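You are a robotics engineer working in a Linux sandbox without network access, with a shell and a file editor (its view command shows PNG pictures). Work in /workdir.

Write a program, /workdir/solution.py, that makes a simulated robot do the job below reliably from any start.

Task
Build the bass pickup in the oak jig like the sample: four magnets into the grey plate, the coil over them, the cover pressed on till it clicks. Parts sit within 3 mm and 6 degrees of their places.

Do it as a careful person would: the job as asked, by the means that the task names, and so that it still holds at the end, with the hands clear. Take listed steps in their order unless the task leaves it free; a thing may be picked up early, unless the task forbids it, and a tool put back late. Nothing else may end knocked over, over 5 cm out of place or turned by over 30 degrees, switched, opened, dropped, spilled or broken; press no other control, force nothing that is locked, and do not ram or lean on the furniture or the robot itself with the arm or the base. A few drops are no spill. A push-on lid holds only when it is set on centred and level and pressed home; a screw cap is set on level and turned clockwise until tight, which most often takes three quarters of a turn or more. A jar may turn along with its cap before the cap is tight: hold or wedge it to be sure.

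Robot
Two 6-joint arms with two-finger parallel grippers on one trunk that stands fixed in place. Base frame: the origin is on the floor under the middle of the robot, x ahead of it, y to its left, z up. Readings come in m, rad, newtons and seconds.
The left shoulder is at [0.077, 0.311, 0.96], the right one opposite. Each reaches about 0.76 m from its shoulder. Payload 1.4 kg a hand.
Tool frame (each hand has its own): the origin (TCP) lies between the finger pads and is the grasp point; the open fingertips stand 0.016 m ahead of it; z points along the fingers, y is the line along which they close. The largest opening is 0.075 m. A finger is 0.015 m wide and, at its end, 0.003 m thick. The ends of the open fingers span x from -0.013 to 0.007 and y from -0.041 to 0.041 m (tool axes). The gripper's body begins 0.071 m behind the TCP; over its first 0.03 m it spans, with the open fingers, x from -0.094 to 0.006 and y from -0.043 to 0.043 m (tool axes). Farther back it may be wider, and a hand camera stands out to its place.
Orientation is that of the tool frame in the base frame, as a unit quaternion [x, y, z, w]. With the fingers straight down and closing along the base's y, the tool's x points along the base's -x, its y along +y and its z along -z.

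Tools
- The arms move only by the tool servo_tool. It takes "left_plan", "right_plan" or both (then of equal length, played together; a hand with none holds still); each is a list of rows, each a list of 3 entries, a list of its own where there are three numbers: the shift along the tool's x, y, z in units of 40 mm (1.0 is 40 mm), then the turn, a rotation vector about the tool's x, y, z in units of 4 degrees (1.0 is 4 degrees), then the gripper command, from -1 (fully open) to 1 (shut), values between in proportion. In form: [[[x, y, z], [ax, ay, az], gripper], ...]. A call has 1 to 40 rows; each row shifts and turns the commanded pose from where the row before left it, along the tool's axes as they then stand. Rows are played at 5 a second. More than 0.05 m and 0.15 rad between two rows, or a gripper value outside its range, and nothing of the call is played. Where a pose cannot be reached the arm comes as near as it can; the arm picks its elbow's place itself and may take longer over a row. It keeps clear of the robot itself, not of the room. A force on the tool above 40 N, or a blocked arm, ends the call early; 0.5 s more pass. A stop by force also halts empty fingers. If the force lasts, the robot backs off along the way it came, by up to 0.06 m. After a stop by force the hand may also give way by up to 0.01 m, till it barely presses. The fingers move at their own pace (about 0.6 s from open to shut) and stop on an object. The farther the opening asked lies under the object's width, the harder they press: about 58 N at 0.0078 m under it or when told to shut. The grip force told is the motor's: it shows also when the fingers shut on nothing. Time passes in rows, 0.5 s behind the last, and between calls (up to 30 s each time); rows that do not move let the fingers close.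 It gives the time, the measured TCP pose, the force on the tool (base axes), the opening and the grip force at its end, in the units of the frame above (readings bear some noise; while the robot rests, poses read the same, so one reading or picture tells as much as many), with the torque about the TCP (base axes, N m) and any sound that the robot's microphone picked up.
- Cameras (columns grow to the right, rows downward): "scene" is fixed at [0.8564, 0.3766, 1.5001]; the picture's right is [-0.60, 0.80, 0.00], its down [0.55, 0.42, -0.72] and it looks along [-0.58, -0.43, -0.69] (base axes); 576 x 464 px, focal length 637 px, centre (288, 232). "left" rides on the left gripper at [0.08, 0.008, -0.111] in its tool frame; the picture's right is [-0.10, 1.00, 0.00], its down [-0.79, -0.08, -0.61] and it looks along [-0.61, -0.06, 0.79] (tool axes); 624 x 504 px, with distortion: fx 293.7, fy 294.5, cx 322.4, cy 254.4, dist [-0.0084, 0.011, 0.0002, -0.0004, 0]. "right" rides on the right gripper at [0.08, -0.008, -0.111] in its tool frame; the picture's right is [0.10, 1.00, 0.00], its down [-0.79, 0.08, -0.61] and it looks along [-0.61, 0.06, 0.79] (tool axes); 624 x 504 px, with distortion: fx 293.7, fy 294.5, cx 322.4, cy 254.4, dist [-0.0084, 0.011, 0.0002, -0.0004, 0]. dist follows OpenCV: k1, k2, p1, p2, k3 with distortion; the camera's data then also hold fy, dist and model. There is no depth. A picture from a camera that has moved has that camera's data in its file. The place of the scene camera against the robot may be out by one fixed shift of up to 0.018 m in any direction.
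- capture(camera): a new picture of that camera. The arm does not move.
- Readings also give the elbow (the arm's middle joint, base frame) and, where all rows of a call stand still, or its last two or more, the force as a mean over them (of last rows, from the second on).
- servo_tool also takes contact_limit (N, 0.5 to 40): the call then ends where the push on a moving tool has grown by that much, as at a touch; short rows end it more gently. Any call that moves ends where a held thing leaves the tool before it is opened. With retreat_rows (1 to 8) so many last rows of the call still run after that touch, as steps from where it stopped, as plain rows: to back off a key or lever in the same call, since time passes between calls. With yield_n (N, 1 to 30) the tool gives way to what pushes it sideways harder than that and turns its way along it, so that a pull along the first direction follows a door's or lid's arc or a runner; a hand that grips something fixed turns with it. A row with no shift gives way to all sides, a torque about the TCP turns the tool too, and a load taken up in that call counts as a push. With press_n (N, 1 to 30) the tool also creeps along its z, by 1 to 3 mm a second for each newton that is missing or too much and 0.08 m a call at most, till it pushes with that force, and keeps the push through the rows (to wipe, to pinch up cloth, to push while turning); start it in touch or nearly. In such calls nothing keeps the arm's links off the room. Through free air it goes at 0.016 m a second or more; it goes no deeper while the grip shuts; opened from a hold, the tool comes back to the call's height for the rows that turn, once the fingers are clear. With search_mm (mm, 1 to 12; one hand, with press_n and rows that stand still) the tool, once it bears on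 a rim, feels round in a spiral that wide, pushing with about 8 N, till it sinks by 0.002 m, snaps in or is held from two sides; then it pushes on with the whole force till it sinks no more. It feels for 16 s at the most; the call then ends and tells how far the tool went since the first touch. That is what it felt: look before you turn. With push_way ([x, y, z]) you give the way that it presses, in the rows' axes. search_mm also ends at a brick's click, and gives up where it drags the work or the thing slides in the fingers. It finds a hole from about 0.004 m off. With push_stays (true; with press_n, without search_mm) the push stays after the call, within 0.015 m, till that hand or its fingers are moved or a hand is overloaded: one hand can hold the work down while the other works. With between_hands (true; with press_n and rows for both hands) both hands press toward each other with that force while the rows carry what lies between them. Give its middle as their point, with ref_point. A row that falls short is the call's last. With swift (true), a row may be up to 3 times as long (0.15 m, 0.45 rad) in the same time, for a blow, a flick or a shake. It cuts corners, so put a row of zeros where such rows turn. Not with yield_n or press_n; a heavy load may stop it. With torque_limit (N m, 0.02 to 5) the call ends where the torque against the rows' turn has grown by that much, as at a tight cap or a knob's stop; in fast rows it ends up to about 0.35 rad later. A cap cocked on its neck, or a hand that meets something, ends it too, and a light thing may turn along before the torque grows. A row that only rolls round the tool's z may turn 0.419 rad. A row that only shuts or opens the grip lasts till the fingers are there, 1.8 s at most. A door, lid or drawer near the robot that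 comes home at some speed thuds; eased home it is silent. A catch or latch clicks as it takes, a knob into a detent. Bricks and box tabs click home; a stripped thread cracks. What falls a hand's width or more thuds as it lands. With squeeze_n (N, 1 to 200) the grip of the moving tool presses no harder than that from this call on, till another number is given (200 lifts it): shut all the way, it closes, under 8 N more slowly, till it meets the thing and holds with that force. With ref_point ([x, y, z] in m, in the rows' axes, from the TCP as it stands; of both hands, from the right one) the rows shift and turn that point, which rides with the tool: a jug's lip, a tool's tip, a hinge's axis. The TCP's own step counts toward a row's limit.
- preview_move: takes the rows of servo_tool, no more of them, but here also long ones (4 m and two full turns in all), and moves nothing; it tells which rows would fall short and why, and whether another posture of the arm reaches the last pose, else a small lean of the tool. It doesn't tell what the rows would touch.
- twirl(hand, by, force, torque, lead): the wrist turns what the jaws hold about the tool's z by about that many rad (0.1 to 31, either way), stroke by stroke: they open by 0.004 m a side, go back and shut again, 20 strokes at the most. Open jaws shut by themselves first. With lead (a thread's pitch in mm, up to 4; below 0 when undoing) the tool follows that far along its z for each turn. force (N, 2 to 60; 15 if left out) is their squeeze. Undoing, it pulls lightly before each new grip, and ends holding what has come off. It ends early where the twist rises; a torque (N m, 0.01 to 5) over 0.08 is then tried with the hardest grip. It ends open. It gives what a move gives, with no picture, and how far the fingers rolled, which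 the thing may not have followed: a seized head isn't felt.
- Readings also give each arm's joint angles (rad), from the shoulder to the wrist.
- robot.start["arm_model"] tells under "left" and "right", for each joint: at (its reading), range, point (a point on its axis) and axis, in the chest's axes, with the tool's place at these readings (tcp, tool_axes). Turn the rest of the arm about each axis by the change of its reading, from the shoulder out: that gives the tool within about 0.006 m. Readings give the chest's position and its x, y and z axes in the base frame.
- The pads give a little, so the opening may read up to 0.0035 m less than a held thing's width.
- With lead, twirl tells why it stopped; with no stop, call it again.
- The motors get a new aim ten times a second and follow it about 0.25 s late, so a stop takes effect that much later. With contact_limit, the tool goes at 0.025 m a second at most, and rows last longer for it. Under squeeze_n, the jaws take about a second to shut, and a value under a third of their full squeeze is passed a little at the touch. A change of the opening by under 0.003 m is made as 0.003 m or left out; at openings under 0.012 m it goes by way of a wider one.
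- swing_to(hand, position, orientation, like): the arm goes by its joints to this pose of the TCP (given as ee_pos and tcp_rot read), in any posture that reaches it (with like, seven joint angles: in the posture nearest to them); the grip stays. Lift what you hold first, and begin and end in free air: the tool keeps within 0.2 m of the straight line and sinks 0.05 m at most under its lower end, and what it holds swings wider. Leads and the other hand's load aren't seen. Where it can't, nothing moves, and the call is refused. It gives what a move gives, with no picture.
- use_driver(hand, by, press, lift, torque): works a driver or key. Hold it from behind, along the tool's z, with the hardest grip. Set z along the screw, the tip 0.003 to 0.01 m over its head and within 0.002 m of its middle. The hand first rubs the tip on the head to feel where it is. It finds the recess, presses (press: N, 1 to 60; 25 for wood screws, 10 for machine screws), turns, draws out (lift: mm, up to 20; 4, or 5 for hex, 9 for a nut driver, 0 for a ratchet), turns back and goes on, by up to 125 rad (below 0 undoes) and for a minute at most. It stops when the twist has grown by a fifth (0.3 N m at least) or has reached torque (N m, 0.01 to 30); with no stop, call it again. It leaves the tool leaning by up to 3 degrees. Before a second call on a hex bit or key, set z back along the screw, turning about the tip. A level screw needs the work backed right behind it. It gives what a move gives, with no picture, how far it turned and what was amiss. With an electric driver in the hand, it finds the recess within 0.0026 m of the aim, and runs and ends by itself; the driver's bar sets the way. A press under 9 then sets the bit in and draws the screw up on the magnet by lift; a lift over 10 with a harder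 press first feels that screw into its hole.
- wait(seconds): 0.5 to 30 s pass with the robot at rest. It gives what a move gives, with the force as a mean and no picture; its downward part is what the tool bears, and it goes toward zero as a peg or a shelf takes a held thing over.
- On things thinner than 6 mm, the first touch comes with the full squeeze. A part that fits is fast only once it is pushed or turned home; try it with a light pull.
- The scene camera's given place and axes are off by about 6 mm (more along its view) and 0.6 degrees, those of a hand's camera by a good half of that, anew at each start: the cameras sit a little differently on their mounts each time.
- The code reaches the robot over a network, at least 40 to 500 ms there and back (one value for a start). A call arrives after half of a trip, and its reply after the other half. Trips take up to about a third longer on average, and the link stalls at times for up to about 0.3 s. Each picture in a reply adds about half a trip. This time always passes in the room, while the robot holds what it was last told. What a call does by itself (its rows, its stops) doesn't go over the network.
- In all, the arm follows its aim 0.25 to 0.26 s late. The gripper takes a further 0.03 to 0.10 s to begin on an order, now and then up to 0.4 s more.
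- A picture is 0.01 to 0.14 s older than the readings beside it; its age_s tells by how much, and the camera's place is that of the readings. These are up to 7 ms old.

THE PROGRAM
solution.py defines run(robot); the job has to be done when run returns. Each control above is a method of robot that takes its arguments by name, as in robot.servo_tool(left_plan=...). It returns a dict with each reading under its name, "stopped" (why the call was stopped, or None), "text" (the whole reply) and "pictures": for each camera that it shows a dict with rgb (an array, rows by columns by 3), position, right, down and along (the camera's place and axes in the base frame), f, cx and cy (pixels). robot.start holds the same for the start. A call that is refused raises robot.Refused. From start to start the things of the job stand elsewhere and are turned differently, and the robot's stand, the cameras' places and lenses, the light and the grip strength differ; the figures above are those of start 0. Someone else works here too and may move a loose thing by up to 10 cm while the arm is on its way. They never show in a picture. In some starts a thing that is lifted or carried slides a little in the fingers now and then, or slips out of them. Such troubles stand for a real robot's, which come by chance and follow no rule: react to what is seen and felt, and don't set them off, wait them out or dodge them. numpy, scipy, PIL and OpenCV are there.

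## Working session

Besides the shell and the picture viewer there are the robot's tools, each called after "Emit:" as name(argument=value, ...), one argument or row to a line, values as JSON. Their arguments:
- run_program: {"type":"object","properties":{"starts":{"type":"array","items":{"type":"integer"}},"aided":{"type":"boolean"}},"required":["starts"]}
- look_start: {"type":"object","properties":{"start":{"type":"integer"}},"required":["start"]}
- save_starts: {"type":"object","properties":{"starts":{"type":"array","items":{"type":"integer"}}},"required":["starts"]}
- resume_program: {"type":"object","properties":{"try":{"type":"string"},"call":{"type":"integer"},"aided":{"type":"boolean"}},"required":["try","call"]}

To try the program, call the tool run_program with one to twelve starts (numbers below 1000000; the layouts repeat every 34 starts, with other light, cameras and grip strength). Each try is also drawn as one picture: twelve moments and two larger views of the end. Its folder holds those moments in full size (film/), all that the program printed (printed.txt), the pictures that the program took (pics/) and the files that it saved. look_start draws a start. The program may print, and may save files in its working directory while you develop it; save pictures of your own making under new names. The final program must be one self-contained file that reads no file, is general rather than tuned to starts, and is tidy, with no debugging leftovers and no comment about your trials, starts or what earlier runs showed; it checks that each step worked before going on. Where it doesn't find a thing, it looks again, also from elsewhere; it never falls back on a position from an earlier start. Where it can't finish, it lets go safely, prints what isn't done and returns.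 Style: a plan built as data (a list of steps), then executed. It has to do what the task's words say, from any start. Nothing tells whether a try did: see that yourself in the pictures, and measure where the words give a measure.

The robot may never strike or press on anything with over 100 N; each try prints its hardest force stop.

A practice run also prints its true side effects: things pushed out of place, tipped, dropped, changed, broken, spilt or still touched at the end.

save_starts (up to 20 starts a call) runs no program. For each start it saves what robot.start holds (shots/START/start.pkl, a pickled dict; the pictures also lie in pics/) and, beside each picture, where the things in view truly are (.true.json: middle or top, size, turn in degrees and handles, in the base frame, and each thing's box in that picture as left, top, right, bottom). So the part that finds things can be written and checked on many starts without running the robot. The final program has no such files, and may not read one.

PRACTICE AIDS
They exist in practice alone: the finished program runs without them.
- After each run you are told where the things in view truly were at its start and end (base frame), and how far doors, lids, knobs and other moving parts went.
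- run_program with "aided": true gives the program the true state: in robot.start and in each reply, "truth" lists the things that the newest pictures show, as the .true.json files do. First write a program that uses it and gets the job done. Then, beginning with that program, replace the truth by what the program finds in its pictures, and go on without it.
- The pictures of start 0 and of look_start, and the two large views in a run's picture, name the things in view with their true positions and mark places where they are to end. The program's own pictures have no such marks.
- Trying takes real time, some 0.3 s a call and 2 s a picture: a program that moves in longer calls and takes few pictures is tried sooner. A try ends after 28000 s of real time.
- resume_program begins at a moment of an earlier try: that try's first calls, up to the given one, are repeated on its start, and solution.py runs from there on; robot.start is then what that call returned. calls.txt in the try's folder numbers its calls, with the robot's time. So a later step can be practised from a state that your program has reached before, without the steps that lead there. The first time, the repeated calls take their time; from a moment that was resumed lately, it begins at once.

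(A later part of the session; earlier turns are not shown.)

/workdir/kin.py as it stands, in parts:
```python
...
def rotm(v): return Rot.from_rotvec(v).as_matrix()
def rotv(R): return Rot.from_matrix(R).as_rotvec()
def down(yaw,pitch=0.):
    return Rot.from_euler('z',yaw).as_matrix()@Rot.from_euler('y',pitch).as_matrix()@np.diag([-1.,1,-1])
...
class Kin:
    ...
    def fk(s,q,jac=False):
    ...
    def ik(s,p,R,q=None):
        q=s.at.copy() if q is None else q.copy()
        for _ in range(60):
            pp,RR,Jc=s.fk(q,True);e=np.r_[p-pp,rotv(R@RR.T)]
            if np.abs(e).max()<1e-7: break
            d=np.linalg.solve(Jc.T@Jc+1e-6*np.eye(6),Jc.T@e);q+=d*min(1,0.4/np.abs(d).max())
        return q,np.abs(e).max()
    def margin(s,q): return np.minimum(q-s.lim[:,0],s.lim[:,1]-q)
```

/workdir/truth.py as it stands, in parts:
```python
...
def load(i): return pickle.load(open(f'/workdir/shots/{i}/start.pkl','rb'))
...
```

View /workdir/view/grip.png

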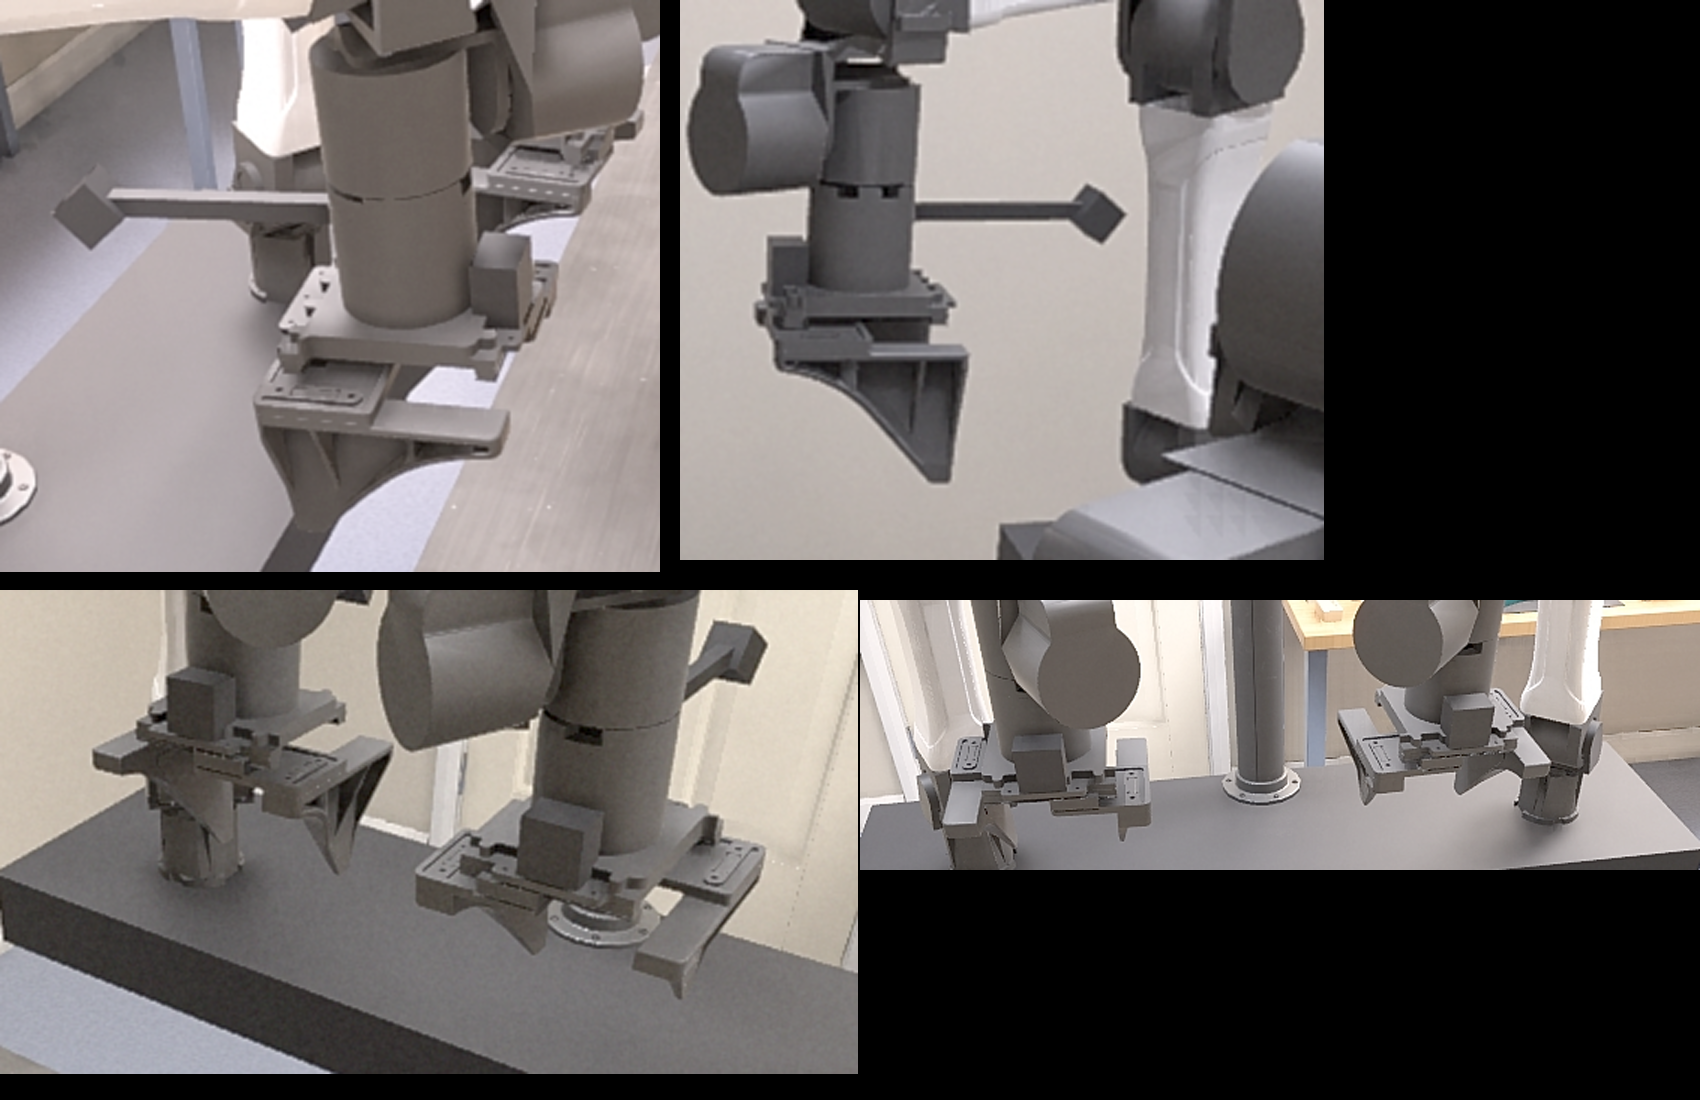

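```bash
cd /workdir; cat > devlib.py <<'E'
import pickle, cv2
np.set_printoptions(precision=4,suppress=True,linewidth=200)
LOG=[];MOV=[]
class Arm:
    def __init__(s,robot,h,start=None):
        s.r=robot;s.h=h;s.k=Kin(start or robot.start,h);s.take(robot.start);s.cp=s.p.copy();s.cR=s.R.copy();s.g=-1.
        s.cq=s.k.ik(s.cp,s.cR,s.q)[0]
    def take(s,r):
        s.last=r;s.p=np.array(r[s.h+'_ee_pos']);s.R=Rot.from_quat(r[s.h+'_tcp_rot']).as_matrix();s.q=np.array(r[s.h+'_joint angles'])[J]
    def ikq(s,p,R):
        k=s.k;q0=k.at.copy();d=p[:2]-k.pt[0,:2];q0[0]=np.arctan2(d[1],d[0])*k.ax[0,2];q0[1:]=[1.0,1.5,.8,1.57,0]
        q,e=k.ik(p,R,q0);q[5]=(q[5]+np.pi)%(2*np.pi)-np.pi
        if e>1e-4 or k.margin(q).min()<0.01: print('UNREACH',p,q,e);return None
        return q
    def play(s,poses,g=None,hold=0,**kw):
        if g is not None: s.g=g
        rows=[]
        for p,R in poses:
            rows.append([(s.cR.T@(p-s.cp)/0.04).tolist(),(np.degrees(rotv(s.cR.T@R))/4).tolist(),s.g]);s.cp,s.cR=p.copy(),R.copy()
        rows+=[[[0,0,0],[0,0,0],s.g]]*hold
        for i in range(0,len(rows),40):
            r=s.r.servo_tool(**{s.h+'_plan':rows[i:i+40]},**kw)
        s.take(r);s.cq=s.k.ik(s.cp,s.cR,s.cq)[0]
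        extra=[k+str(v) for k,v in r.items() if k not in ('text','truth','pictures','stopped','time') and not k.startswith(('left_','right_','chest')) and 'allow a turn' not in k]
        print('t %.1f'%r['time'],'cmd',s.cp,'err',np.round((s.p-s.cp)*1000,1),'dq',np.round((s.q-s.cq)*1000).astype(int),'F',r[s.h+'_force'],'op',r[s.h+'_opening'],r[s.h+'_gripper_force'],r['stopped'] or '',*extra)
        MOV.append((s.h,s.cq.copy(),s.cp.copy(),s.cR.copy(),{k:v for k,v in r.items() if k not in('pictures',)}))
        return r
    def goq(s,q,**kw):
        if q is None: return
        n=1
        while True:
            ps=[s.k.fk(s.cq+(q-s.cq)*t) for t in np.linspace(0,1,n+1)]
            if all(np.linalg.norm(a[0]-b[0])<0.035 and np.linalg.norm(rotv(a[1].T@b[1]))<0.13 for a,b in zip(ps,ps[1:])): break
            n+=1
        s.cq=q.copy()
        return s.play(ps[1:],**kw)
    def go(s,p,R,**kw): return s.goq(s.ikq(np.array(p,float),R),**kw)
    def line(s,p,R=None,step=0.02,**kw):
        R=s.cR if R is None else R;p=np.array(p,float);rv=rotv(s.cR.T@R)
        n=int(max(1,np.ceil(np.linalg.norm(p-s.cp)/step),np.ceil(np.linalg.norm(rv)/0.1)))
        return s.play([(s.cp+(p-s.cp)*t,s.cR@rotm(rv*t)) for t in np.arange(1,n+1)/n],**kw)
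    def snap(s,name,cam=None):
        r=s.r.capture(camera=cam or s.h);LOG.append((name,s.h,s.last,r));return r
def ori(yaw,lean=0): return down(np.radians(yaw))@rotm([0,np.radians(lean),0])
def save(robot): pickle.dump((robot.start,LOG,MOV),open('log.pkl','wb'))
E
cat > exp2.py <<'E'
def run(robot):
    a=Arm(robot,'right')
    P=np.array([.435,-.05,0]);Z=np.array([0,0,1.])
    a.go(P+.93*Z,ori(0));a.snap('plate93')
    a.go(P+.88*Z,ori(0));a.snap('plate88')
    a.go(P+.855*Z,ori(0));a.snap('plate855')
    a.line(a.cp,g=1,hold=3);a.snap('plate855shut')
    a.line(a.cp,g=0.7,hold=3);a.snap('plate855_11');a.line(a.cp,g=0.2,hold=3);a.snap('plate855_30')
    a.go(P+.92*Z,ori(0),g=-1)
    a.go(P+.92*Z,ori(-80,20));a.snap('plate92 -80 20')
    a.go(P+.86*Z,ori(-80,20));a.snap('plate86 -80 20')
    a.go(P+.86*Z+[0,.03,0],ori(-80,20));a.snap('plate86b -80 20')
    a.go(P+.92*Z,ori(-80,20))
    a.go(P+.92*Z,ori(90,0));a.snap('plate92 90 0')
    a.go(P+.86*Z,ori(90,0));a.snap('plate86 90 0')
    a.go(P+.92*Z,ori(90,0))
    a.go([.43,-.2,.92],ori(0));a.go([.43,-.2,.865],ori(0));a.snap('sample');a.go([.43,-.2,.92],ori(0))
    a.go([.342,-.019,.92],ori(0));a.go([.342,-.019,.85],ori(0));a.snap('cover');a.go([.342,-.019,.92],ori(0))
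    a.go([.363,-.123,.92],ori(0));a.go([.363,-.123,.85],ori(0));a.snap('mag');a.go([.363,-.123,.92],ori(0))
    a.go([.458,.086,.92],ori(60,-20));a.go([.458,.086,.85],ori(60,-20));a.snap('coil');a.go([.458,.086,.92],ori(60,-20))
    a.go(P+.90*Z,ori(0))
    q0=a.cq.copy()
    for j in range(6):
        for d in(.01,.02,.03,.04,.03,.02,.01,0,-.01,-.02,-.03,-.04,-.03,-.02,-.01,0):
            a.goq(q0+np.eye(6)[j]*d*(1 if j<3 else 2))
    save(robot)
E
cat kin.py devlib.py exp2.py > solution.py
```

```text
(no output)
```

Emit:
run_program(
  starts=[4],
  aided=true,
)

```text
start 4: the program ran to its end; ended at 134 s after 134 calls; force stops 0; side effects: none; picture: runs/004_start4/film.png
truly, at the start (base frame, m): copper coil middle [0.458, 0.086, 0.806], turned 154.0 degrees; rod magnet middle [0.313, 0.065, 0.81], turned -119.0 degrees; rod magnet middle [0.373, -0.177, 0.81], turned 71.0 degrees; rod magnet middle [0.496, -0.029, 0.81], turned -16.0 degrees; rod magnet middle [0.363, -0.123, 0.81], turned 26.0 degrees; black pickup cover middle [0.342, -0.019, 0.808], turned 86.0 degrees; mounted sample pickup middle [0.43, -0.2, 0.814], turned -90.0 degrees; grey bobbin plate middle [0.435, -0.05, 0.817], turned -90.0 degrees; ink pad lid middle [0.535, -0.115, 0.814], turned to -0.0 degrees (shut 0.0, open 115.0); black ink pad middle [0.537, -0.115, 0.806], turned -90.0 degrees; rubber stamp middle [0.55, -0.01, 0.839], turned -90.0 degrees; mahogany offcut middle [0.63, -0.24, 0.822], turned -90.0 degrees; maple finish sample middle [0.62, 0.17, 0.806], turned -86.0 degrees
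truly, at the end (base frame, m): copper coil middle [0.458, 0.086, 0.806], turned 154.0 degrees; rod magnet middle [0.313, 0.065, 0.81], turned -119.0 degrees; rod magnet middle [0.373, -0.177, 0.81], turned 71.0 degrees; rod magnet middle [0.496, -0.029, 0.81], turned -16.0 degrees; rod magnet middle [0.363, -0.123, 0.81], turned 26.0 degrees; black pickup cover middle [0.301, -0.075, 0.808], turned 90.0 degrees; grey bobbin plate middle [0.435, -0.05, 0.817], turned -90.0 degrees; ink pad lid middle [0.535, -0.115, 0.814], turned to -0.0 degrees (shut 0.0, open 115.0); black ink pad middle [0.537, -0.115, 0.806], turned -90.0 degrees; rubber stamp middle [0.55, -0.01, 0.839], turned -90.0 degrees; mounted sample pickup middle [0.43, -0.2, 0.814], turned -90.0 degrees; mahogany offcut middle [0.63, -0.24, 0.822], turned -90.0 degrees; sanding block middle [0.71, -0.11, 0.815], turned 0.0 degrees; open wax tin middle [0.71, 0.0, 0.81], turned -105.0 degrees; maple finish sample middle [0.62, 0.17, 0.806], turned -86.0 degrees; white index card middle [0.58, 0.31, 0.8], turned -90.0 degrees
truly, parts that move: ink pad lid turns from 0 (shut) to 115 (open) degrees: -0 at the start, -0 to -0 on the way, -0 at the end
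 116.9 cmd [ 0.4299 -0.0415  0.9017] err [ 11.4 -14.8   0.1] dq [-39  19 -35  17  -5 -39] F [-8.9, -4.5, -3.2] op 0.0301 0.1 
t 117.8 cmd [ 0.4316 -0.0443  0.901 ] err [ 10.6 -13.1  -0.9] dq [-37  19 -31  13 -13 -39] F [5.8, 3.1, 2.0] op 0.0301 0.0 
t 118.7 cmd [ 0.4333 -0.0471  0.9005] err [ 12.  -13.1   1.7] dq [-39  21 -45  18 -12 -39] F [6.4, 4.0, 1.9] op 0.0301 0.0 
t 119.7 cmd [ 0.435 -0.05   0.9  ] err [ 12.7 -12.1   2. ] dq [-37  24 -54  20 -11 -39] F [10.9, 6.0, 3.1] op 0.0301 0.1 
t 120.5 cmd [ 0.435  -0.0491  0.9   ] err [ 12.2 -13.7   1.2] dq [-39  24 -51  22 -11 -48] F [2.8, 2.1, 1.5] op 0.0301 0.1 
t 121.4 cmd [ 0.435  -0.0482  0.9   ] err [ 12.1 -13.8   1.1] dq [-39  24 -49  22 -11 -47] F [3.6, 1.4, 1.0] op 0.0301 0.1 
t 122.3 cmd [ 0.4351 -0.0474  0.9   ] err [ 10.6 -15.4  -2.1] dq [-42  26 -37  18 -11 -46] F [-0.5, -0.2, -0.6] op 0.0301 0.1 
t 123.3 cmd [ 0.4351 -0.0465  0.9   ] err [ 12.2 -14.7  -1. ] dq [-41  24 -42  15  -9 -46] F [13.1, 6.3, 3.8] op 0.0301 0.0 
t 124.3 cmd [ 0.4351 -0.0474  0.9   ] err [  9.  -15.   -6.1] dq [-39  26 -19  10  -9 -34] F [-7.1, -3.4, -2.7] op 0.0301 0.0 
t 125.2 cmd [ 0.435  -0.0482  0.9   ] err [  9.8 -14.   -5.4] dq [-37  24 -21   8  -5 -28] F [-4.0, -1.6, -2.3] op 0.0301 0.1 
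t 126.1 cmd [ 0.435  -0.0491  0.9   ] err [ 11.7 -13.4  -1.1] dq [-39  22 -38  15  -7 -31] F [0.6, -0.3, -0.2] op 0.0301 0.0 
t 127.0 cmd [ 0.435 -0.05   0.9  ] err [ 11.1 -13.3   0.1] dq [-39  22 -42  18  -5 -28] F [-4.7, -2.1, -0.7] op 0.0301 0.1 
t 127.9 cmd [ 0.435  -0.0509  0.9   ] err [ 11.9 -13.    0. ] dq [-37  24 -44  18  -5 -31] F [-7.6, -3.9, -1.2] op 0.0301 0.0 
t 128.8 cmd [ 0.435  -0.0518  0.9   ] err [ 10.6 -14.   -1.8] dq [-39  24 -37  17  -5 -32] F [6.9, 3.3, 2.1] op 0.0301 0.0 
t 129.7 cmd [ 0.4351 -0.0526  0.9   ] err [ 10.8 -15.2  -3.1] dq [-41  26 -35  17  -5 -31] F [-3.0, -1.3, -0.6] op 0.0301 0.0 
t 130.5 cmd [ 0.4351 -0.0535  0.9   ] err [ 11.9 -13.7  -0.9] dq [-39  24 -40  17  -5 -29] F [8.2, 4.5, 2.5] op 0.0301 0.1 
t 131.6 cmd [ 0.4351 -0.0526  0.9   ] err [ 11.  -14.7  -1.6] dq [-39  24 -38  18  -7 -43] F [-4.3, -3.1, -1.0] op 0.0301 0.0 
t 132.5 cmd [ 0.435  -0.0518  0.9   ] err [ 11.2 -14.2  -3.4] dq [-39  24 -31  11  -5 -48] F [6.8, 3.0, 1.6] op 0.0301 0.1 
t 133.4 cmd [ 0.435  -0.0509  0.9   ] err [ 10.7 -14.6  -3.4] dq [-39  24 -30  13  -5 -49] F [0.5, -0.4, -0.3] op 0.0301 0.1 
t 134.3 cmd [ 0.435 -0.05   0.9  ] err [  9.9 -15.   -4.8] dq [-39  26 -26  11  -5 -48] F [5.9, 4.0, 0.8] op 0.0301 0.0
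```

```bash
cd /workdir; head -42 runs/004_start4/printed.txt | cut -c1-260; cat > sheet.py <<'E'
import pickle,sys,cv2,numpy as np
def sheet(ims,names,out,cols=3,k=1.0):
    T=[]
    for im,n in zip(ims,names):
        im=cv2.resize(np.ascontiguousarray(im[:,:,::-1]),None,fx=k,fy=k,interpolation=cv2.INTER_CUBIC if k>1 else cv2.INTER_AREA);cv2.putText(im,str(n),(5,20),0,0.6,(0,0,255),2);T.append(im)
    H=max(t.shape[0] for t in T);W=max(t.shape[1] for t in T);rows=-(-len(T)//cols)
    S=np.zeros((rows*H,cols*W,3),np.uint8)
    for i,t in enumerate(T): S[i//cols*H:i//cols*H+t.shape[0],i%cols*W:i%cols*W+t.shape[1]]=t
    cv2.imwrite(out,S)
E
python3 - <<'E'
from sheet import *
st,L,M=pickle.load(open('runs/004_start4/log.pkl','rb'))
ims=[l[3]['pictures']['right']['rgb'] for l in L];n=[l[0] for l in L]
sheet(ims[:6],n[:6],'view/a.png');sheet(ims[6:],n[6:],'view/b.png')
E
```

```text
UNREACH [ 0.435 -0.05   0.93 ] [0.538  1.0395 0.4632 1.6389 1.5708 0.538 ] 2.1824403395598324e-10
t 2.6 cmd [ 0.435 -0.05   0.88 ] err [-0.3 -0.4  4.3] dq [ -4 -15  12  -4 -12  -6] F [-13.7, -9.9, -2.7] op 0.075 0.1 
t 3.7 cmd [ 0.435 -0.05   0.855] err [1.4 1.2 5.9] dq [ -2  -7 -11   7 -11  -4] F [6.2, 3.6, 1.7] op 0.075 0.0 
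t 5.9 cmd [ 0.435 -0.05   0.855] err [1.  1.1 5. ] dq [-2 -5 -9  5 -7 -4] F [1.6, 0.4, 0.8] op 0.0 35.2 
t 7.8 cmd [ 0.435 -0.05   0.855] err [0.9 1.1 4.7] dq [ 0 -5 -9  5 -7 -4] F [2.3, 0.7, 1.7] op 0.0109 0.1 
t 9.8 cmd [ 0.435 -0.05   0.855] err [0.8 1.2 4.5] dq [ 0 -5 -7  5 -7 -4] F [1.7, 0.2, 0.9] op 0.0301 0.1 
UNREACH [ 0.435 -0.05   0.92 ] [0.538  1.0028 0.5751 1.5638 1.5708 0.538 ] 1.2679751137945061e-09
t 13.4 cmd [ 0.435 -0.05   0.92 ] err [-2.5  0.6 -6.8] dq [ 6 15 -3  5  8 -5] F [9.6, 3.8, 0.5] op 0.0301 0.0 
t 14.8 cmd [ 0.435 -0.05   0.86 ] err [0.8 2.2 7. ] dq [  6 -17  -4   3  10  -4] F [-0.7, 0.1, 2.9] op 0.0301 0.1 
t 16.1 cmd [ 0.435 -0.02   0.86 ] err [-1.3 -3.6  0.9] dq [ -4 -13  16  -4   3  -5] F [-5.5, -2.8, 0.7] op 0.0301 0.2 
t 17.5 cmd [ 0.435 -0.05   0.92 ] err [ -2.6   1.3 -10.3] dq [  7  12  20 -18  10  10] F [2.5, 1.1, -2.1] op 0.0301 0.0 
t 23.0 cmd [ 0.435 -0.05   0.92 ] err [0.3 0.5 4.5] dq [ -4 -17   7  -6 -12   9] F [-8.6, -7.7, -4.9] op 0.0301 0.1 
t 24.4 cmd [ 0.435 -0.05   0.86 ] err [-2.4 -1.2 -2.8] dq [ -4   2   7   2 -12   5] F [10.5, 8.1, 0.3] op 0.0301 0.0 
t 25.9 cmd [ 0.435 -0.05   0.92 ] err [-1.7 -0.8 -1.1] dq [ -5 -15  28 -15 -12   4] F [-10.7, -9.2, -4.8] op 0.0301 0.1 
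t 29.2 cmd [ 0.43 -0.2   0.92] err [-1.2  0.7 -5.4] dq [  4  23 -11  11  -2  -8] F [11.7, 3.5, 1.0] op 0.0301 0.1 
t 30.3 cmd [ 0.43  -0.2    0.865] err [1.1 1.6 5.7] dq [  4  -9 -10  10  -2  -8] F [2.6, 1.5, 2.0] op 0.0301 0.1 
t 31.7 cmd [ 0.43 -0.2   0.92] err [ -2.4   0.4 -10.7] dq [  4  21  15 -10  -2  -8] F [-4.7, -0.5, -3.6] op 0.0301 0.0 
t 33.6 cmd [ 0.342 -0.019  0.92 ] err [ 11.1 -16.9  -6.8] dq [-50   5  20 -14  -9 -55] F [-1.5, -1.2, -1.7] op 0.0301 0.1  right hand out of reach, approached as far as the arm canrow 6 (row 6: the arm would meet the other arm; short by 0.018 m and 0.0 rad)
t 34.8 cmd [ 0.342 -0.019  0.85 ] err [ 12.5 -12.9   5.8] dq [-44 -10  -8   6  -9 -48] F [1.2, -0.9, 2.6] op 0.0301 0.0 
t 36.4 cmd [ 0.342 -0.019  0.92 ] err [ 10.2 -16.  -12.2] dq [-46  17  24 -19  -9 -50] F [-1.5, -1.3, -3.5] op 0.0301 0.1 
t 37.9 cmd [ 0.363 -0.123  0.92 ] err [  8.  -12.4  -5.1] dq [-41  32 -22  12  -5 -39] F [6.5, 3.2, 1.5] op 0.0301 0.1 
t 39.2 cmd [ 0.363 -0.123  0.85 ] err [ 11.5 -11.7   5.2] dq [-43   4 -30  17  -5 -43] F [-0.4, 0.4, 2.4] op 0.0301 0.1 
t 40.8 cmd [ 0.363 -0.123  0.92 ] err [  9.5 -13.8  -7.8] dq [-44  32 -15   0  -5 -44] F [-1.9, 0.7, -2.3] op 0.0301 0.0 
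UNREACH [0.458 0.086 0.92 ] [ 0.7621  1.3513 -0.1     1.5543  1.4744 -0.2687] 0.012366508298151169
t 43.3 cmd [0.458 0.086 0.85 ] err [ 12.  -18.2   3.4] dq [-38 -51  84 -36  -1 -22] F [-8.7, -8.2, -1.6] op 0.0301 0.0 
UNREACH [0.458 0.086 0.92 ] [ 0.7621  1.3513 -0.1     1.5543  1.4744 -0.2687] 0.012366508298151169
t 46.0 cmd [ 0.435 -0.05   0.9  ] err [  9.1 -11.5  -9.4] dq [-32  31 -17  -3 -11 -46] F [-6.7, -3.3, -2.8] op 0.0301 0.1 
t 46.9 cmd [ 0.4325 -0.0463  0.9   ] err [ 10.3 -13.1  -9. ] dq [-37  31 -19  -1 -11 -44] F [8.7, 4.1, 0.9] op 0.0301 0.0 
t 47.9 cmd [ 0.4299 -0.0425  0.9   ] err [ 10.7 -15.7  -9.4] dq [-43  29 -14  -1 -11 -41] F [16.0, 8.0, 2.3] op 0.0301 0.1 
t 48.9 cmd [ 0.4273 -0.0389  0.9   ] err [  9.3 -16.3  -6.5] dq [-43  26 -17  13 -12 -39] F [-10.8, -6.1, -3.7] op 0.0301 0.0 
t 49.8 cmd [ 0.4247 -0.0352  0.9   ] err [  9.3 -16.4  -8.7] dq [-42  24  -7   4 -12 -39] F [9.4, 3.9, 0.3] op 0.0301 0.1 
t 50.7 cmd [ 0.4273 -0.0389  0.9   ] err [  6.9 -15.   -9.3] dq [-37  24  -3   6 -12 -39] F [-7.3, -4.2, -2.4] op 0.0301 0.1 
t 51.6 cmd [ 0.4299 -0.0425  0.9   ] err [  6.  -11.7  -7.9] dq [-29  22  -7   4 -11 -39] F [5.7, 4.5, 0.2] op 0.0301 0.0 
t 52.5 cmd [ 0.4325 -0.0463  0.9   ] err [  9.1 -11.3  -0.6] dq [-33  22 -37  18 -11 -39] F [-3.7, -2.1, -1.3] op 0.0301 0.0 
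t 53.5 cmd [ 0.435 -0.05   0.9  ] err [  7.7 -10.9  -2.5] dq [-30  24 -33  18  -9 -39] F [-7.3, -3.3, -1.7] op 0.0301 0.1 
t 54.4 cmd [ 0.4375 -0.0538  0.9   ] err [  9.8 -11.2   0.2] dq [-32  22 -42  18  -5 -37] F [-7.4, -4.7, -2.1] op 0.0301 0.1 
t 55.3 cmd [ 0.4399 -0.0576  0.9   ] err [ 10.6 -10.5   1.3] dq [-31  24 -51  20  -7 -39] F [-4.2, -1.6, -0.2] op 0.0301 0.0 
t 56.2 cmd [ 0.4423 -0.0614  0.9   ] err [ 10.  -10.8  -0.2] dq [-30  24 -44  17  -7 -39] F [4.2, 2.3, 1.2] op 0.0301 0.0 
t 57.1 cmd [ 0.4447 -0.0652  0.9   ] err [  9.3 -11.2  -0.6] dq [-30  24 -42  18  -5 -39] F [-2.0, -0.2, -0.9] op 0.0301 0.0 
t 58.1 cmd [ 0.4423 -0.0614  0.9   ] err [ 10.9 -12.4  -0.2] dq [-35  24 -44  17  -5 -39] F [11.3, 5.8, 3.3] op 0.0301 0.0 
t 59.0 cmd [ 0.4399 -0.0576  0.9   ] err [ 10.8 -16.6  -4.4] dq [-43  26 -30  13  -7 -39] F [2.4, 0.3, 0.5] op 0.0301 0.0 
t 60.0 cmd [ 0.4375 -0.0538  0.9   ] err [ 11.3 -16.3  -2.9] dq [-43  24 -33  15  -7 -39] F [0.8, -1.3, -0.9] op 0.0301 0.0 
```

View /workdir/view/a.png

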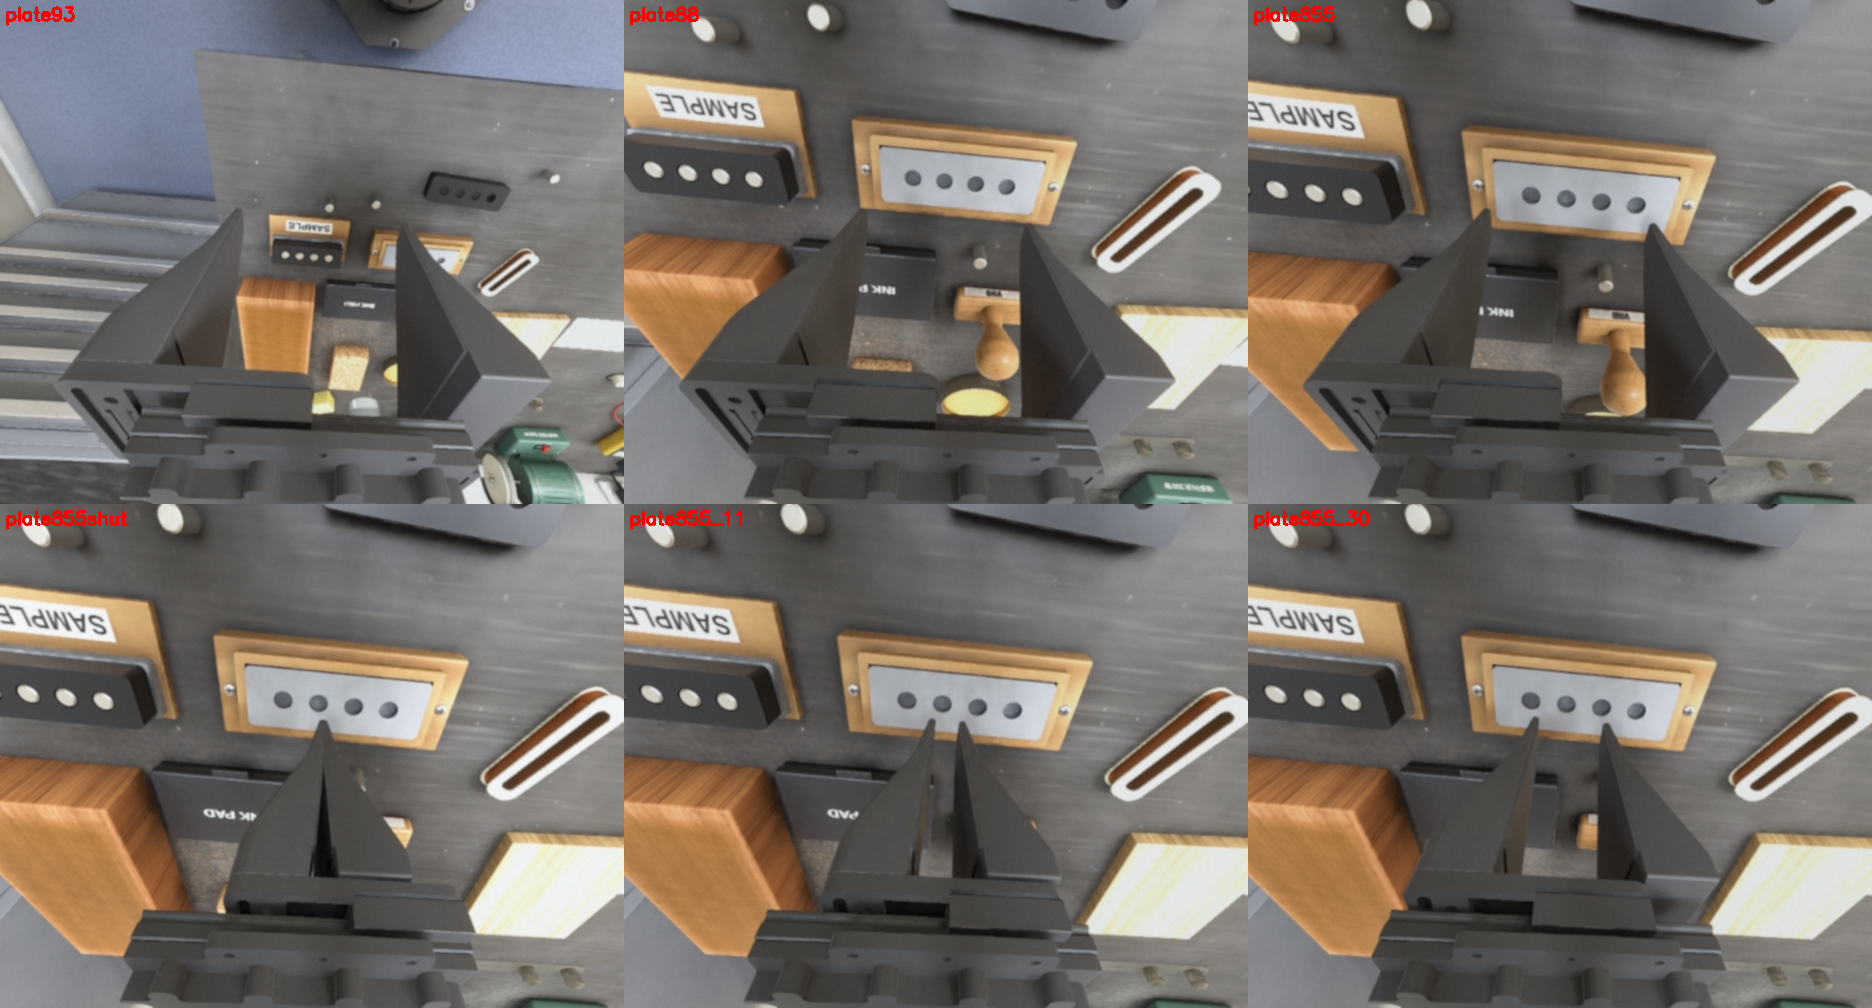

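View /workdir/view/b.png

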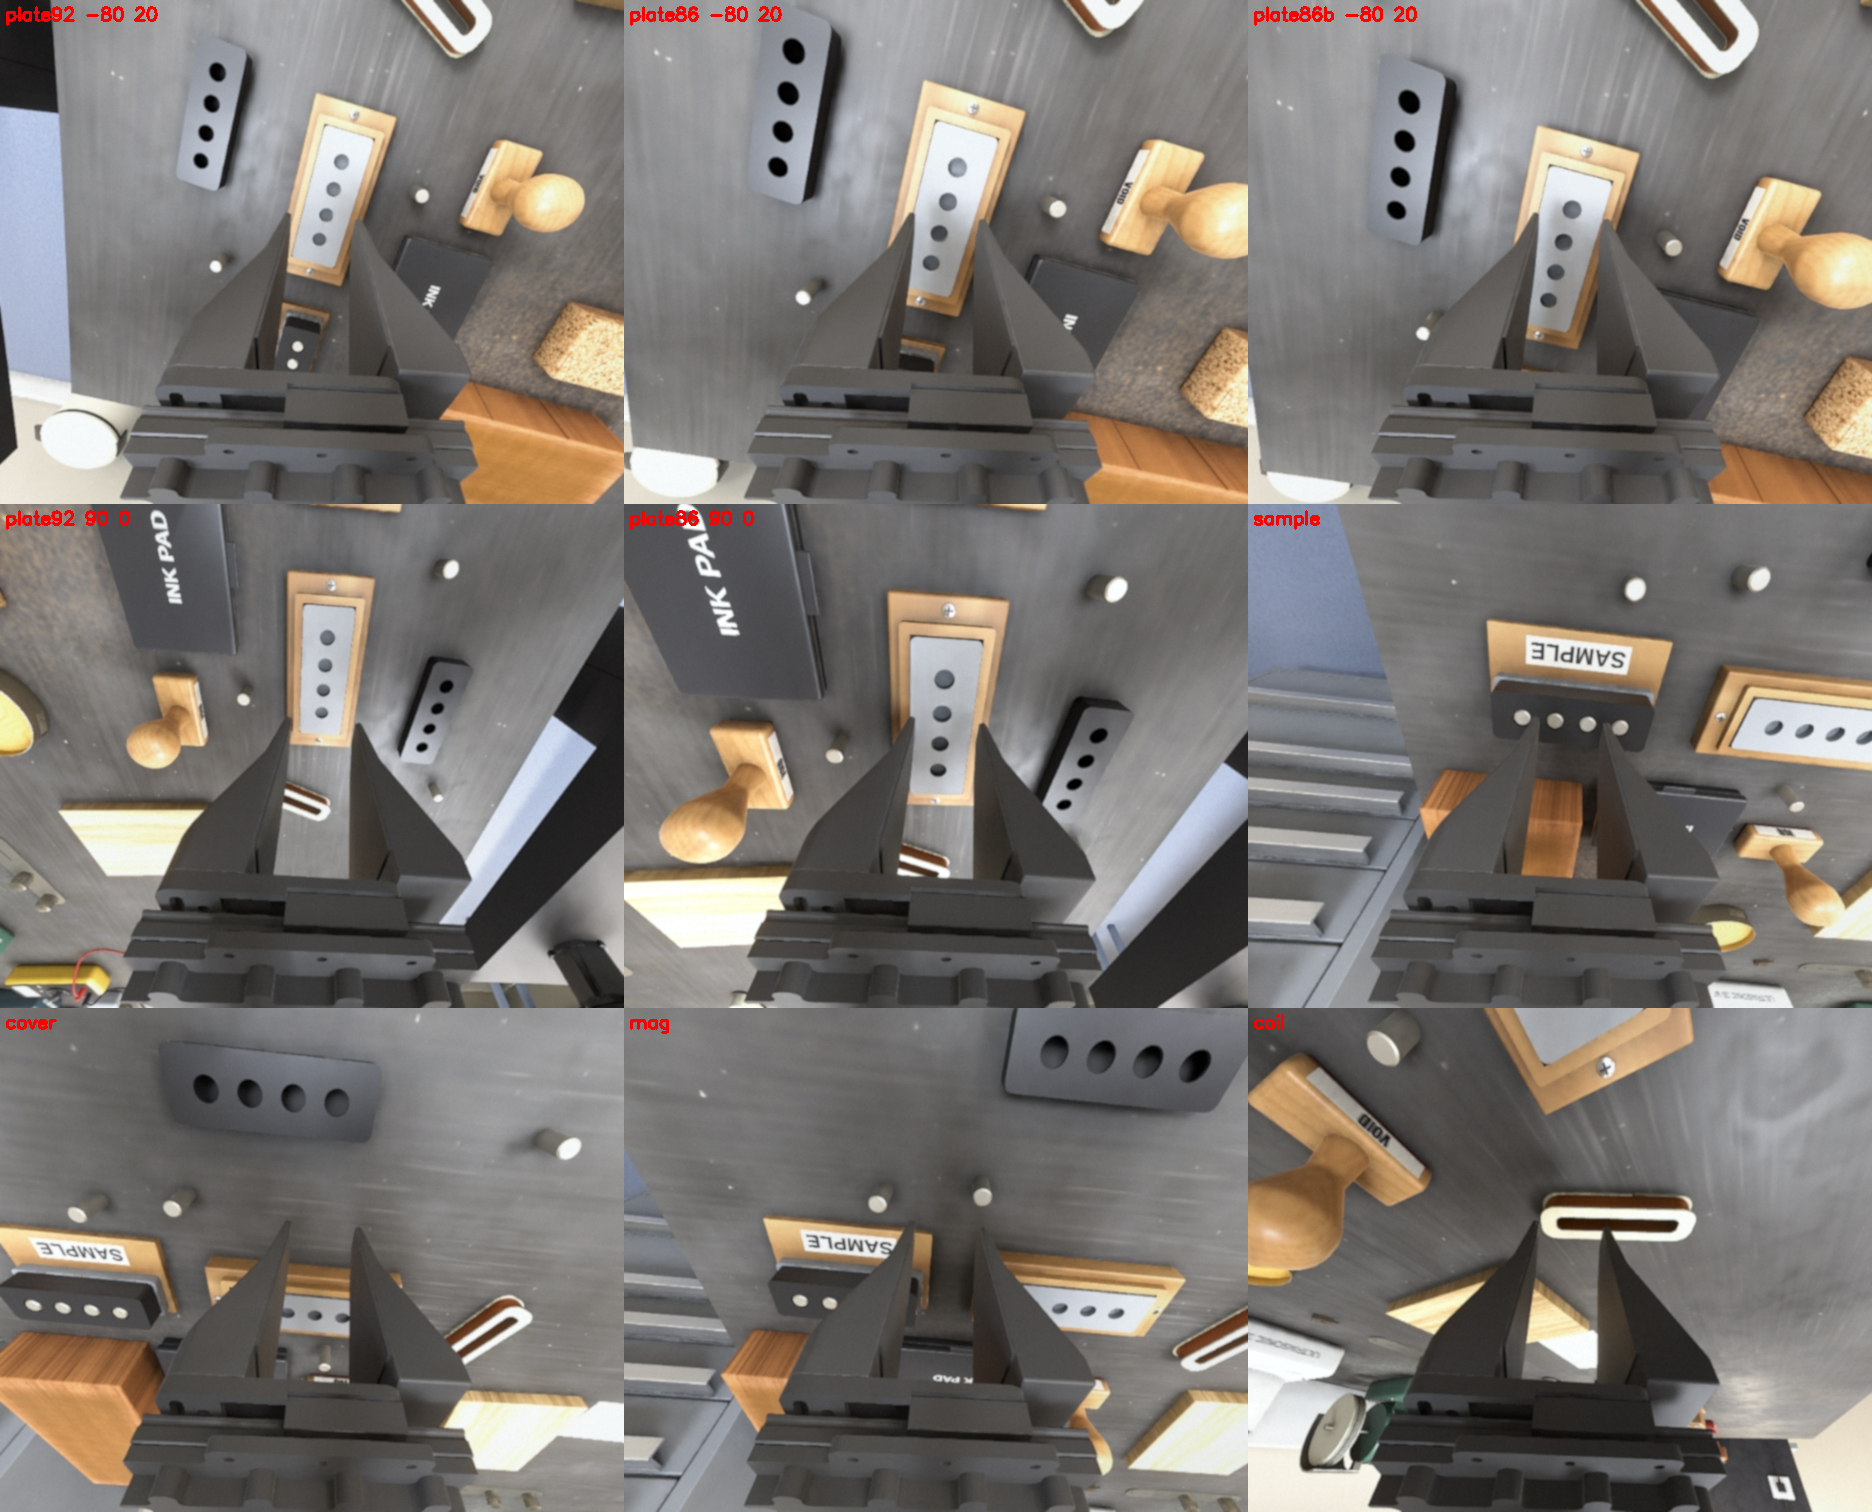

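```bash
cd /workdir; python3 - <<'E'
from sheet import *
st,L,M=pickle.load(open('runs/004_start4/log.pkl','rb'))
D={l[0]:l[3]['pictures']['right']['rgb'] for l in L}
sheet([D['plate855_11'][110:260,200:480],D['plate86b -80 20'][115:265,200:480],D['sample'][140:290,200:480],D['coil'][150:300,220:500]],['','','',''],'view/a.png',2,3.4)
print(L[3][3]['truth'])
print(L[3][3]['pictures']['right'].keys())
E
```

```text
[{'name': 'copper coil', 'centre': [0.458, 0.086, 0.806], 'size': [0.085, 0.025, 0.012], 'yaw': 154.0, 'tilt': 0, 'foot_top_z': [0.8, 0.812]}, {'name': 'rod magnet', 'centre': [0.313, 0.065, 0.81], 'size': [0.01, 0.01, 0.021], 'yaw': -119.0, 'tilt': 0, 'foot_top_z': [0.8, 0.821]}, {'name': 'rod magnet', 'centre': [0.373, -0.177, 0.81], 'size': [0.01, 0.01, 0.021], 'yaw': 71.0, 'tilt': 0, 'foot_top_z': [0.8, 0.821]}, {'name': 'rod magnet', 'centre': [0.496, -0.029, 0.81], 'size': [0.01, 0.01, 0.021], 'yaw': -16.0, 'tilt': 0, 'foot_top_z': [0.8, 0.821]}, {'name': 'rod magnet', 'centre': [0.363, -0.123, 0.81], 'size': [0.01, 0.01, 0.021], 'yaw': 26.0, 'tilt': 0, 'foot_top_z': [0.8, 0.821]}, {'name': 'black pickup cover', 'centre': [0.342, -0.019, 0.808], 'size': [0.092, 0.031, 0.016], 'yaw': 86.0, 'tilt': 0, 'foot_top_z': [0.8, 0.815]}, {'name': 'grey bobbin plate', 'centre': [0.435, -0.05, 0.817], 'size': [0.096, 0.034, 0.007], 'yaw': -90.0, 'tilt': 0, 'foot_top_z': [0.814, 0.821]}, {'name': 'ink pad lid', 'centre': [0.535, -0.115, 0.814], 'handles': [[0.495, -0.115, 0.814]], 'moves': 'turns', 'axis': [0.0, 1.0, 0.0], 'pivot': [0.572, -0.115, 0.809], 'now': -0.0, 'shut_open': [0.0, 115.0]}, {'name': 'rubber stamp', 'centre': [0.55, -0.01, 0.839], 'size': [0.062, 0.032, 0.078], 'yaw': -90.0, 'tilt': 0, 'foot_top_z': [0.8, 0.878], 'handles': [[0.55, -0.01, 0.861]]},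 {'name': 'black ink pad', 'centre': [0.537, -0.115, 0.806], 'size': [0.108, 0.074, 0.012], 'yaw': -90.0, 'tilt': 0, 'foot_top_z': [0.8, 0.812]}, {'name': 'mounted sample pickup', 'centre': [0.43, -0.2, 0.814], 'size': [0.104, 0.066, 0.029], 'yaw': -90.0, 'tilt': 0, 'foot_top_z': [0.8, 0.829]}, {'name': 'mahogany offcut', 'centre': [0.63, -0.24, 0.822], 'size': [0.11, 0.24, 0.044], 'yaw': -90.0, 'tilt': 0, 'foot_top_z': [0.8, 0.844]}, {'name': 'sanding block', 'centre': [0.71, -0.11, 0.815], 'size': [0.11, 0.062, 0.03], 'yaw': 0.0, 'tilt': 0, 'foot_top_z': [0.8, 0.83]}, {'name': 'open wax tin', 'centre': [0.71, 0.0, 0.81], 'size': [0.08, 0.08, 0.02], 'yaw': -105.0, 'tilt': 0, 'foot_top_z': [0.8, 0.82]}, {'name': 'maple finish sample', 'centre': [0.62, 0.17, 0.806], 'size': [0.12, 0.16, 0.012], 'yaw': -86.0, 'tilt': 0, 'foot_top_z': [0.8, 0.812]}, {'name': 'white index card', 'centre': [0.58, 0.31, 0.8], 'size': [0.127, 0.076, 0.0], 'yaw': -90.0, 'tilt': 0, 'foot_top_z': [0.8, 0.8]}]
dict_keys(['position', 'right', 'down', 'along', 'f', 'cx', 'cy', 'fy', 'dist', 'model', 'age_s', 'rgb'])
```

View /workdir/view/a.png

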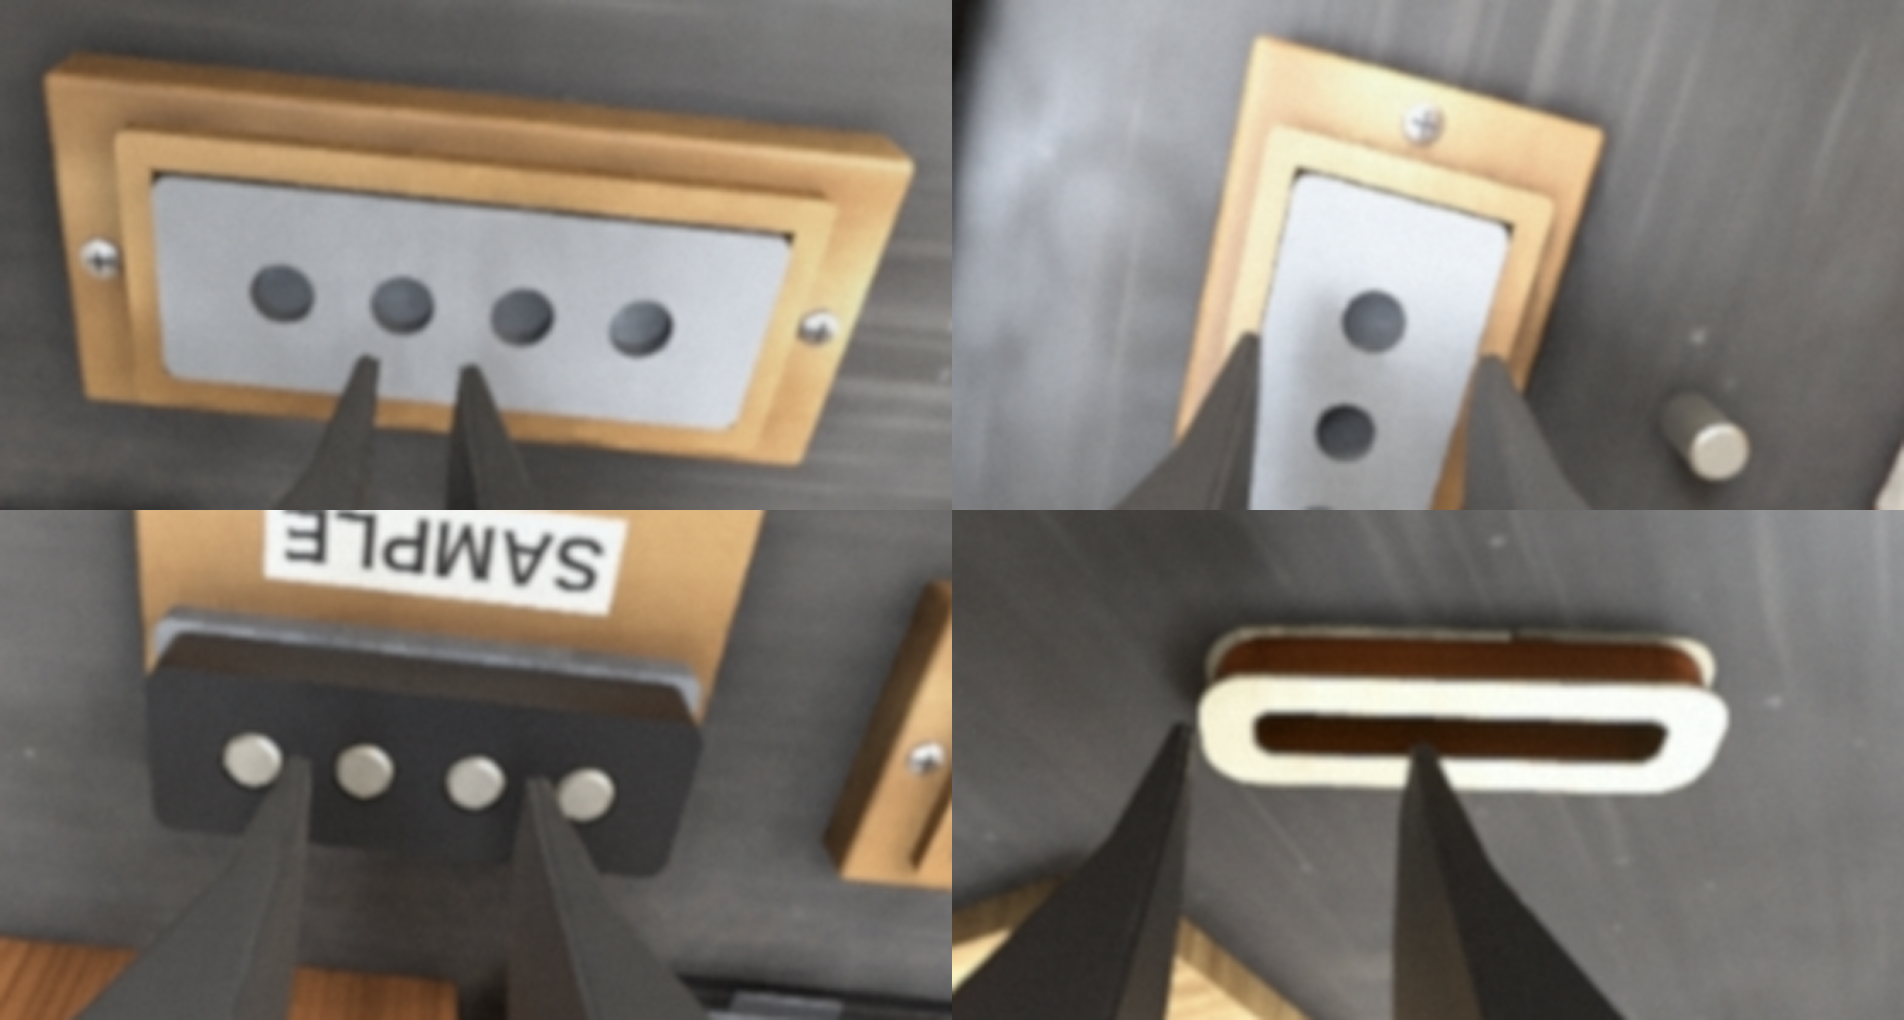

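Emit:
look_start(
  start=20,
)

```text
time: 0.0
left_ee_pos: [0.2799, 0.4384, 1.0253]
left_tcp_rot: [-0.002, 1.0, 0.0, 0.002]
left_force: [0.0, -0.4, 0.2]
left_ft_torque: [-0.01, 0.0, 0.02]
left_opening: 0.0749
left_gripper_force: 0.0
left_joint angles: [-0.485, 0.11, 0.0, 1.529, 1.501, 1.569, -0.482]
left_elbow: [0.1032, 0.3232, 1.2218]
right_ee_pos: [0.2899, -0.1629, 1.0273]
right_tcp_rot: [-0.002, 1.0, 0.006, -0.002]
right_force: [-0.7, -0.1, -1.1]
right_ft_torque: [0.02, -0.02, -0.05]
right_opening: 0.0749
right_gripper_force: 0.0
right_joint angles: [0.457, 0.143, 0.0, 1.484, 1.511, 1.559, 0.454]
right_elbow: [0.112, -0.275, 1.2209]
chest position: [0.0001, -0.0001, 0.96]
chest axes: [[1.0, -0.0002, 0.0], [0.0002, 1.0, 0.0], [0.0, 0.0, 1.0]]
pictures: runs/005_start20/pics/000_scene.png, runs/005_start20/pics/000_right.png, runs/005_start20/pics/000_left.png
```

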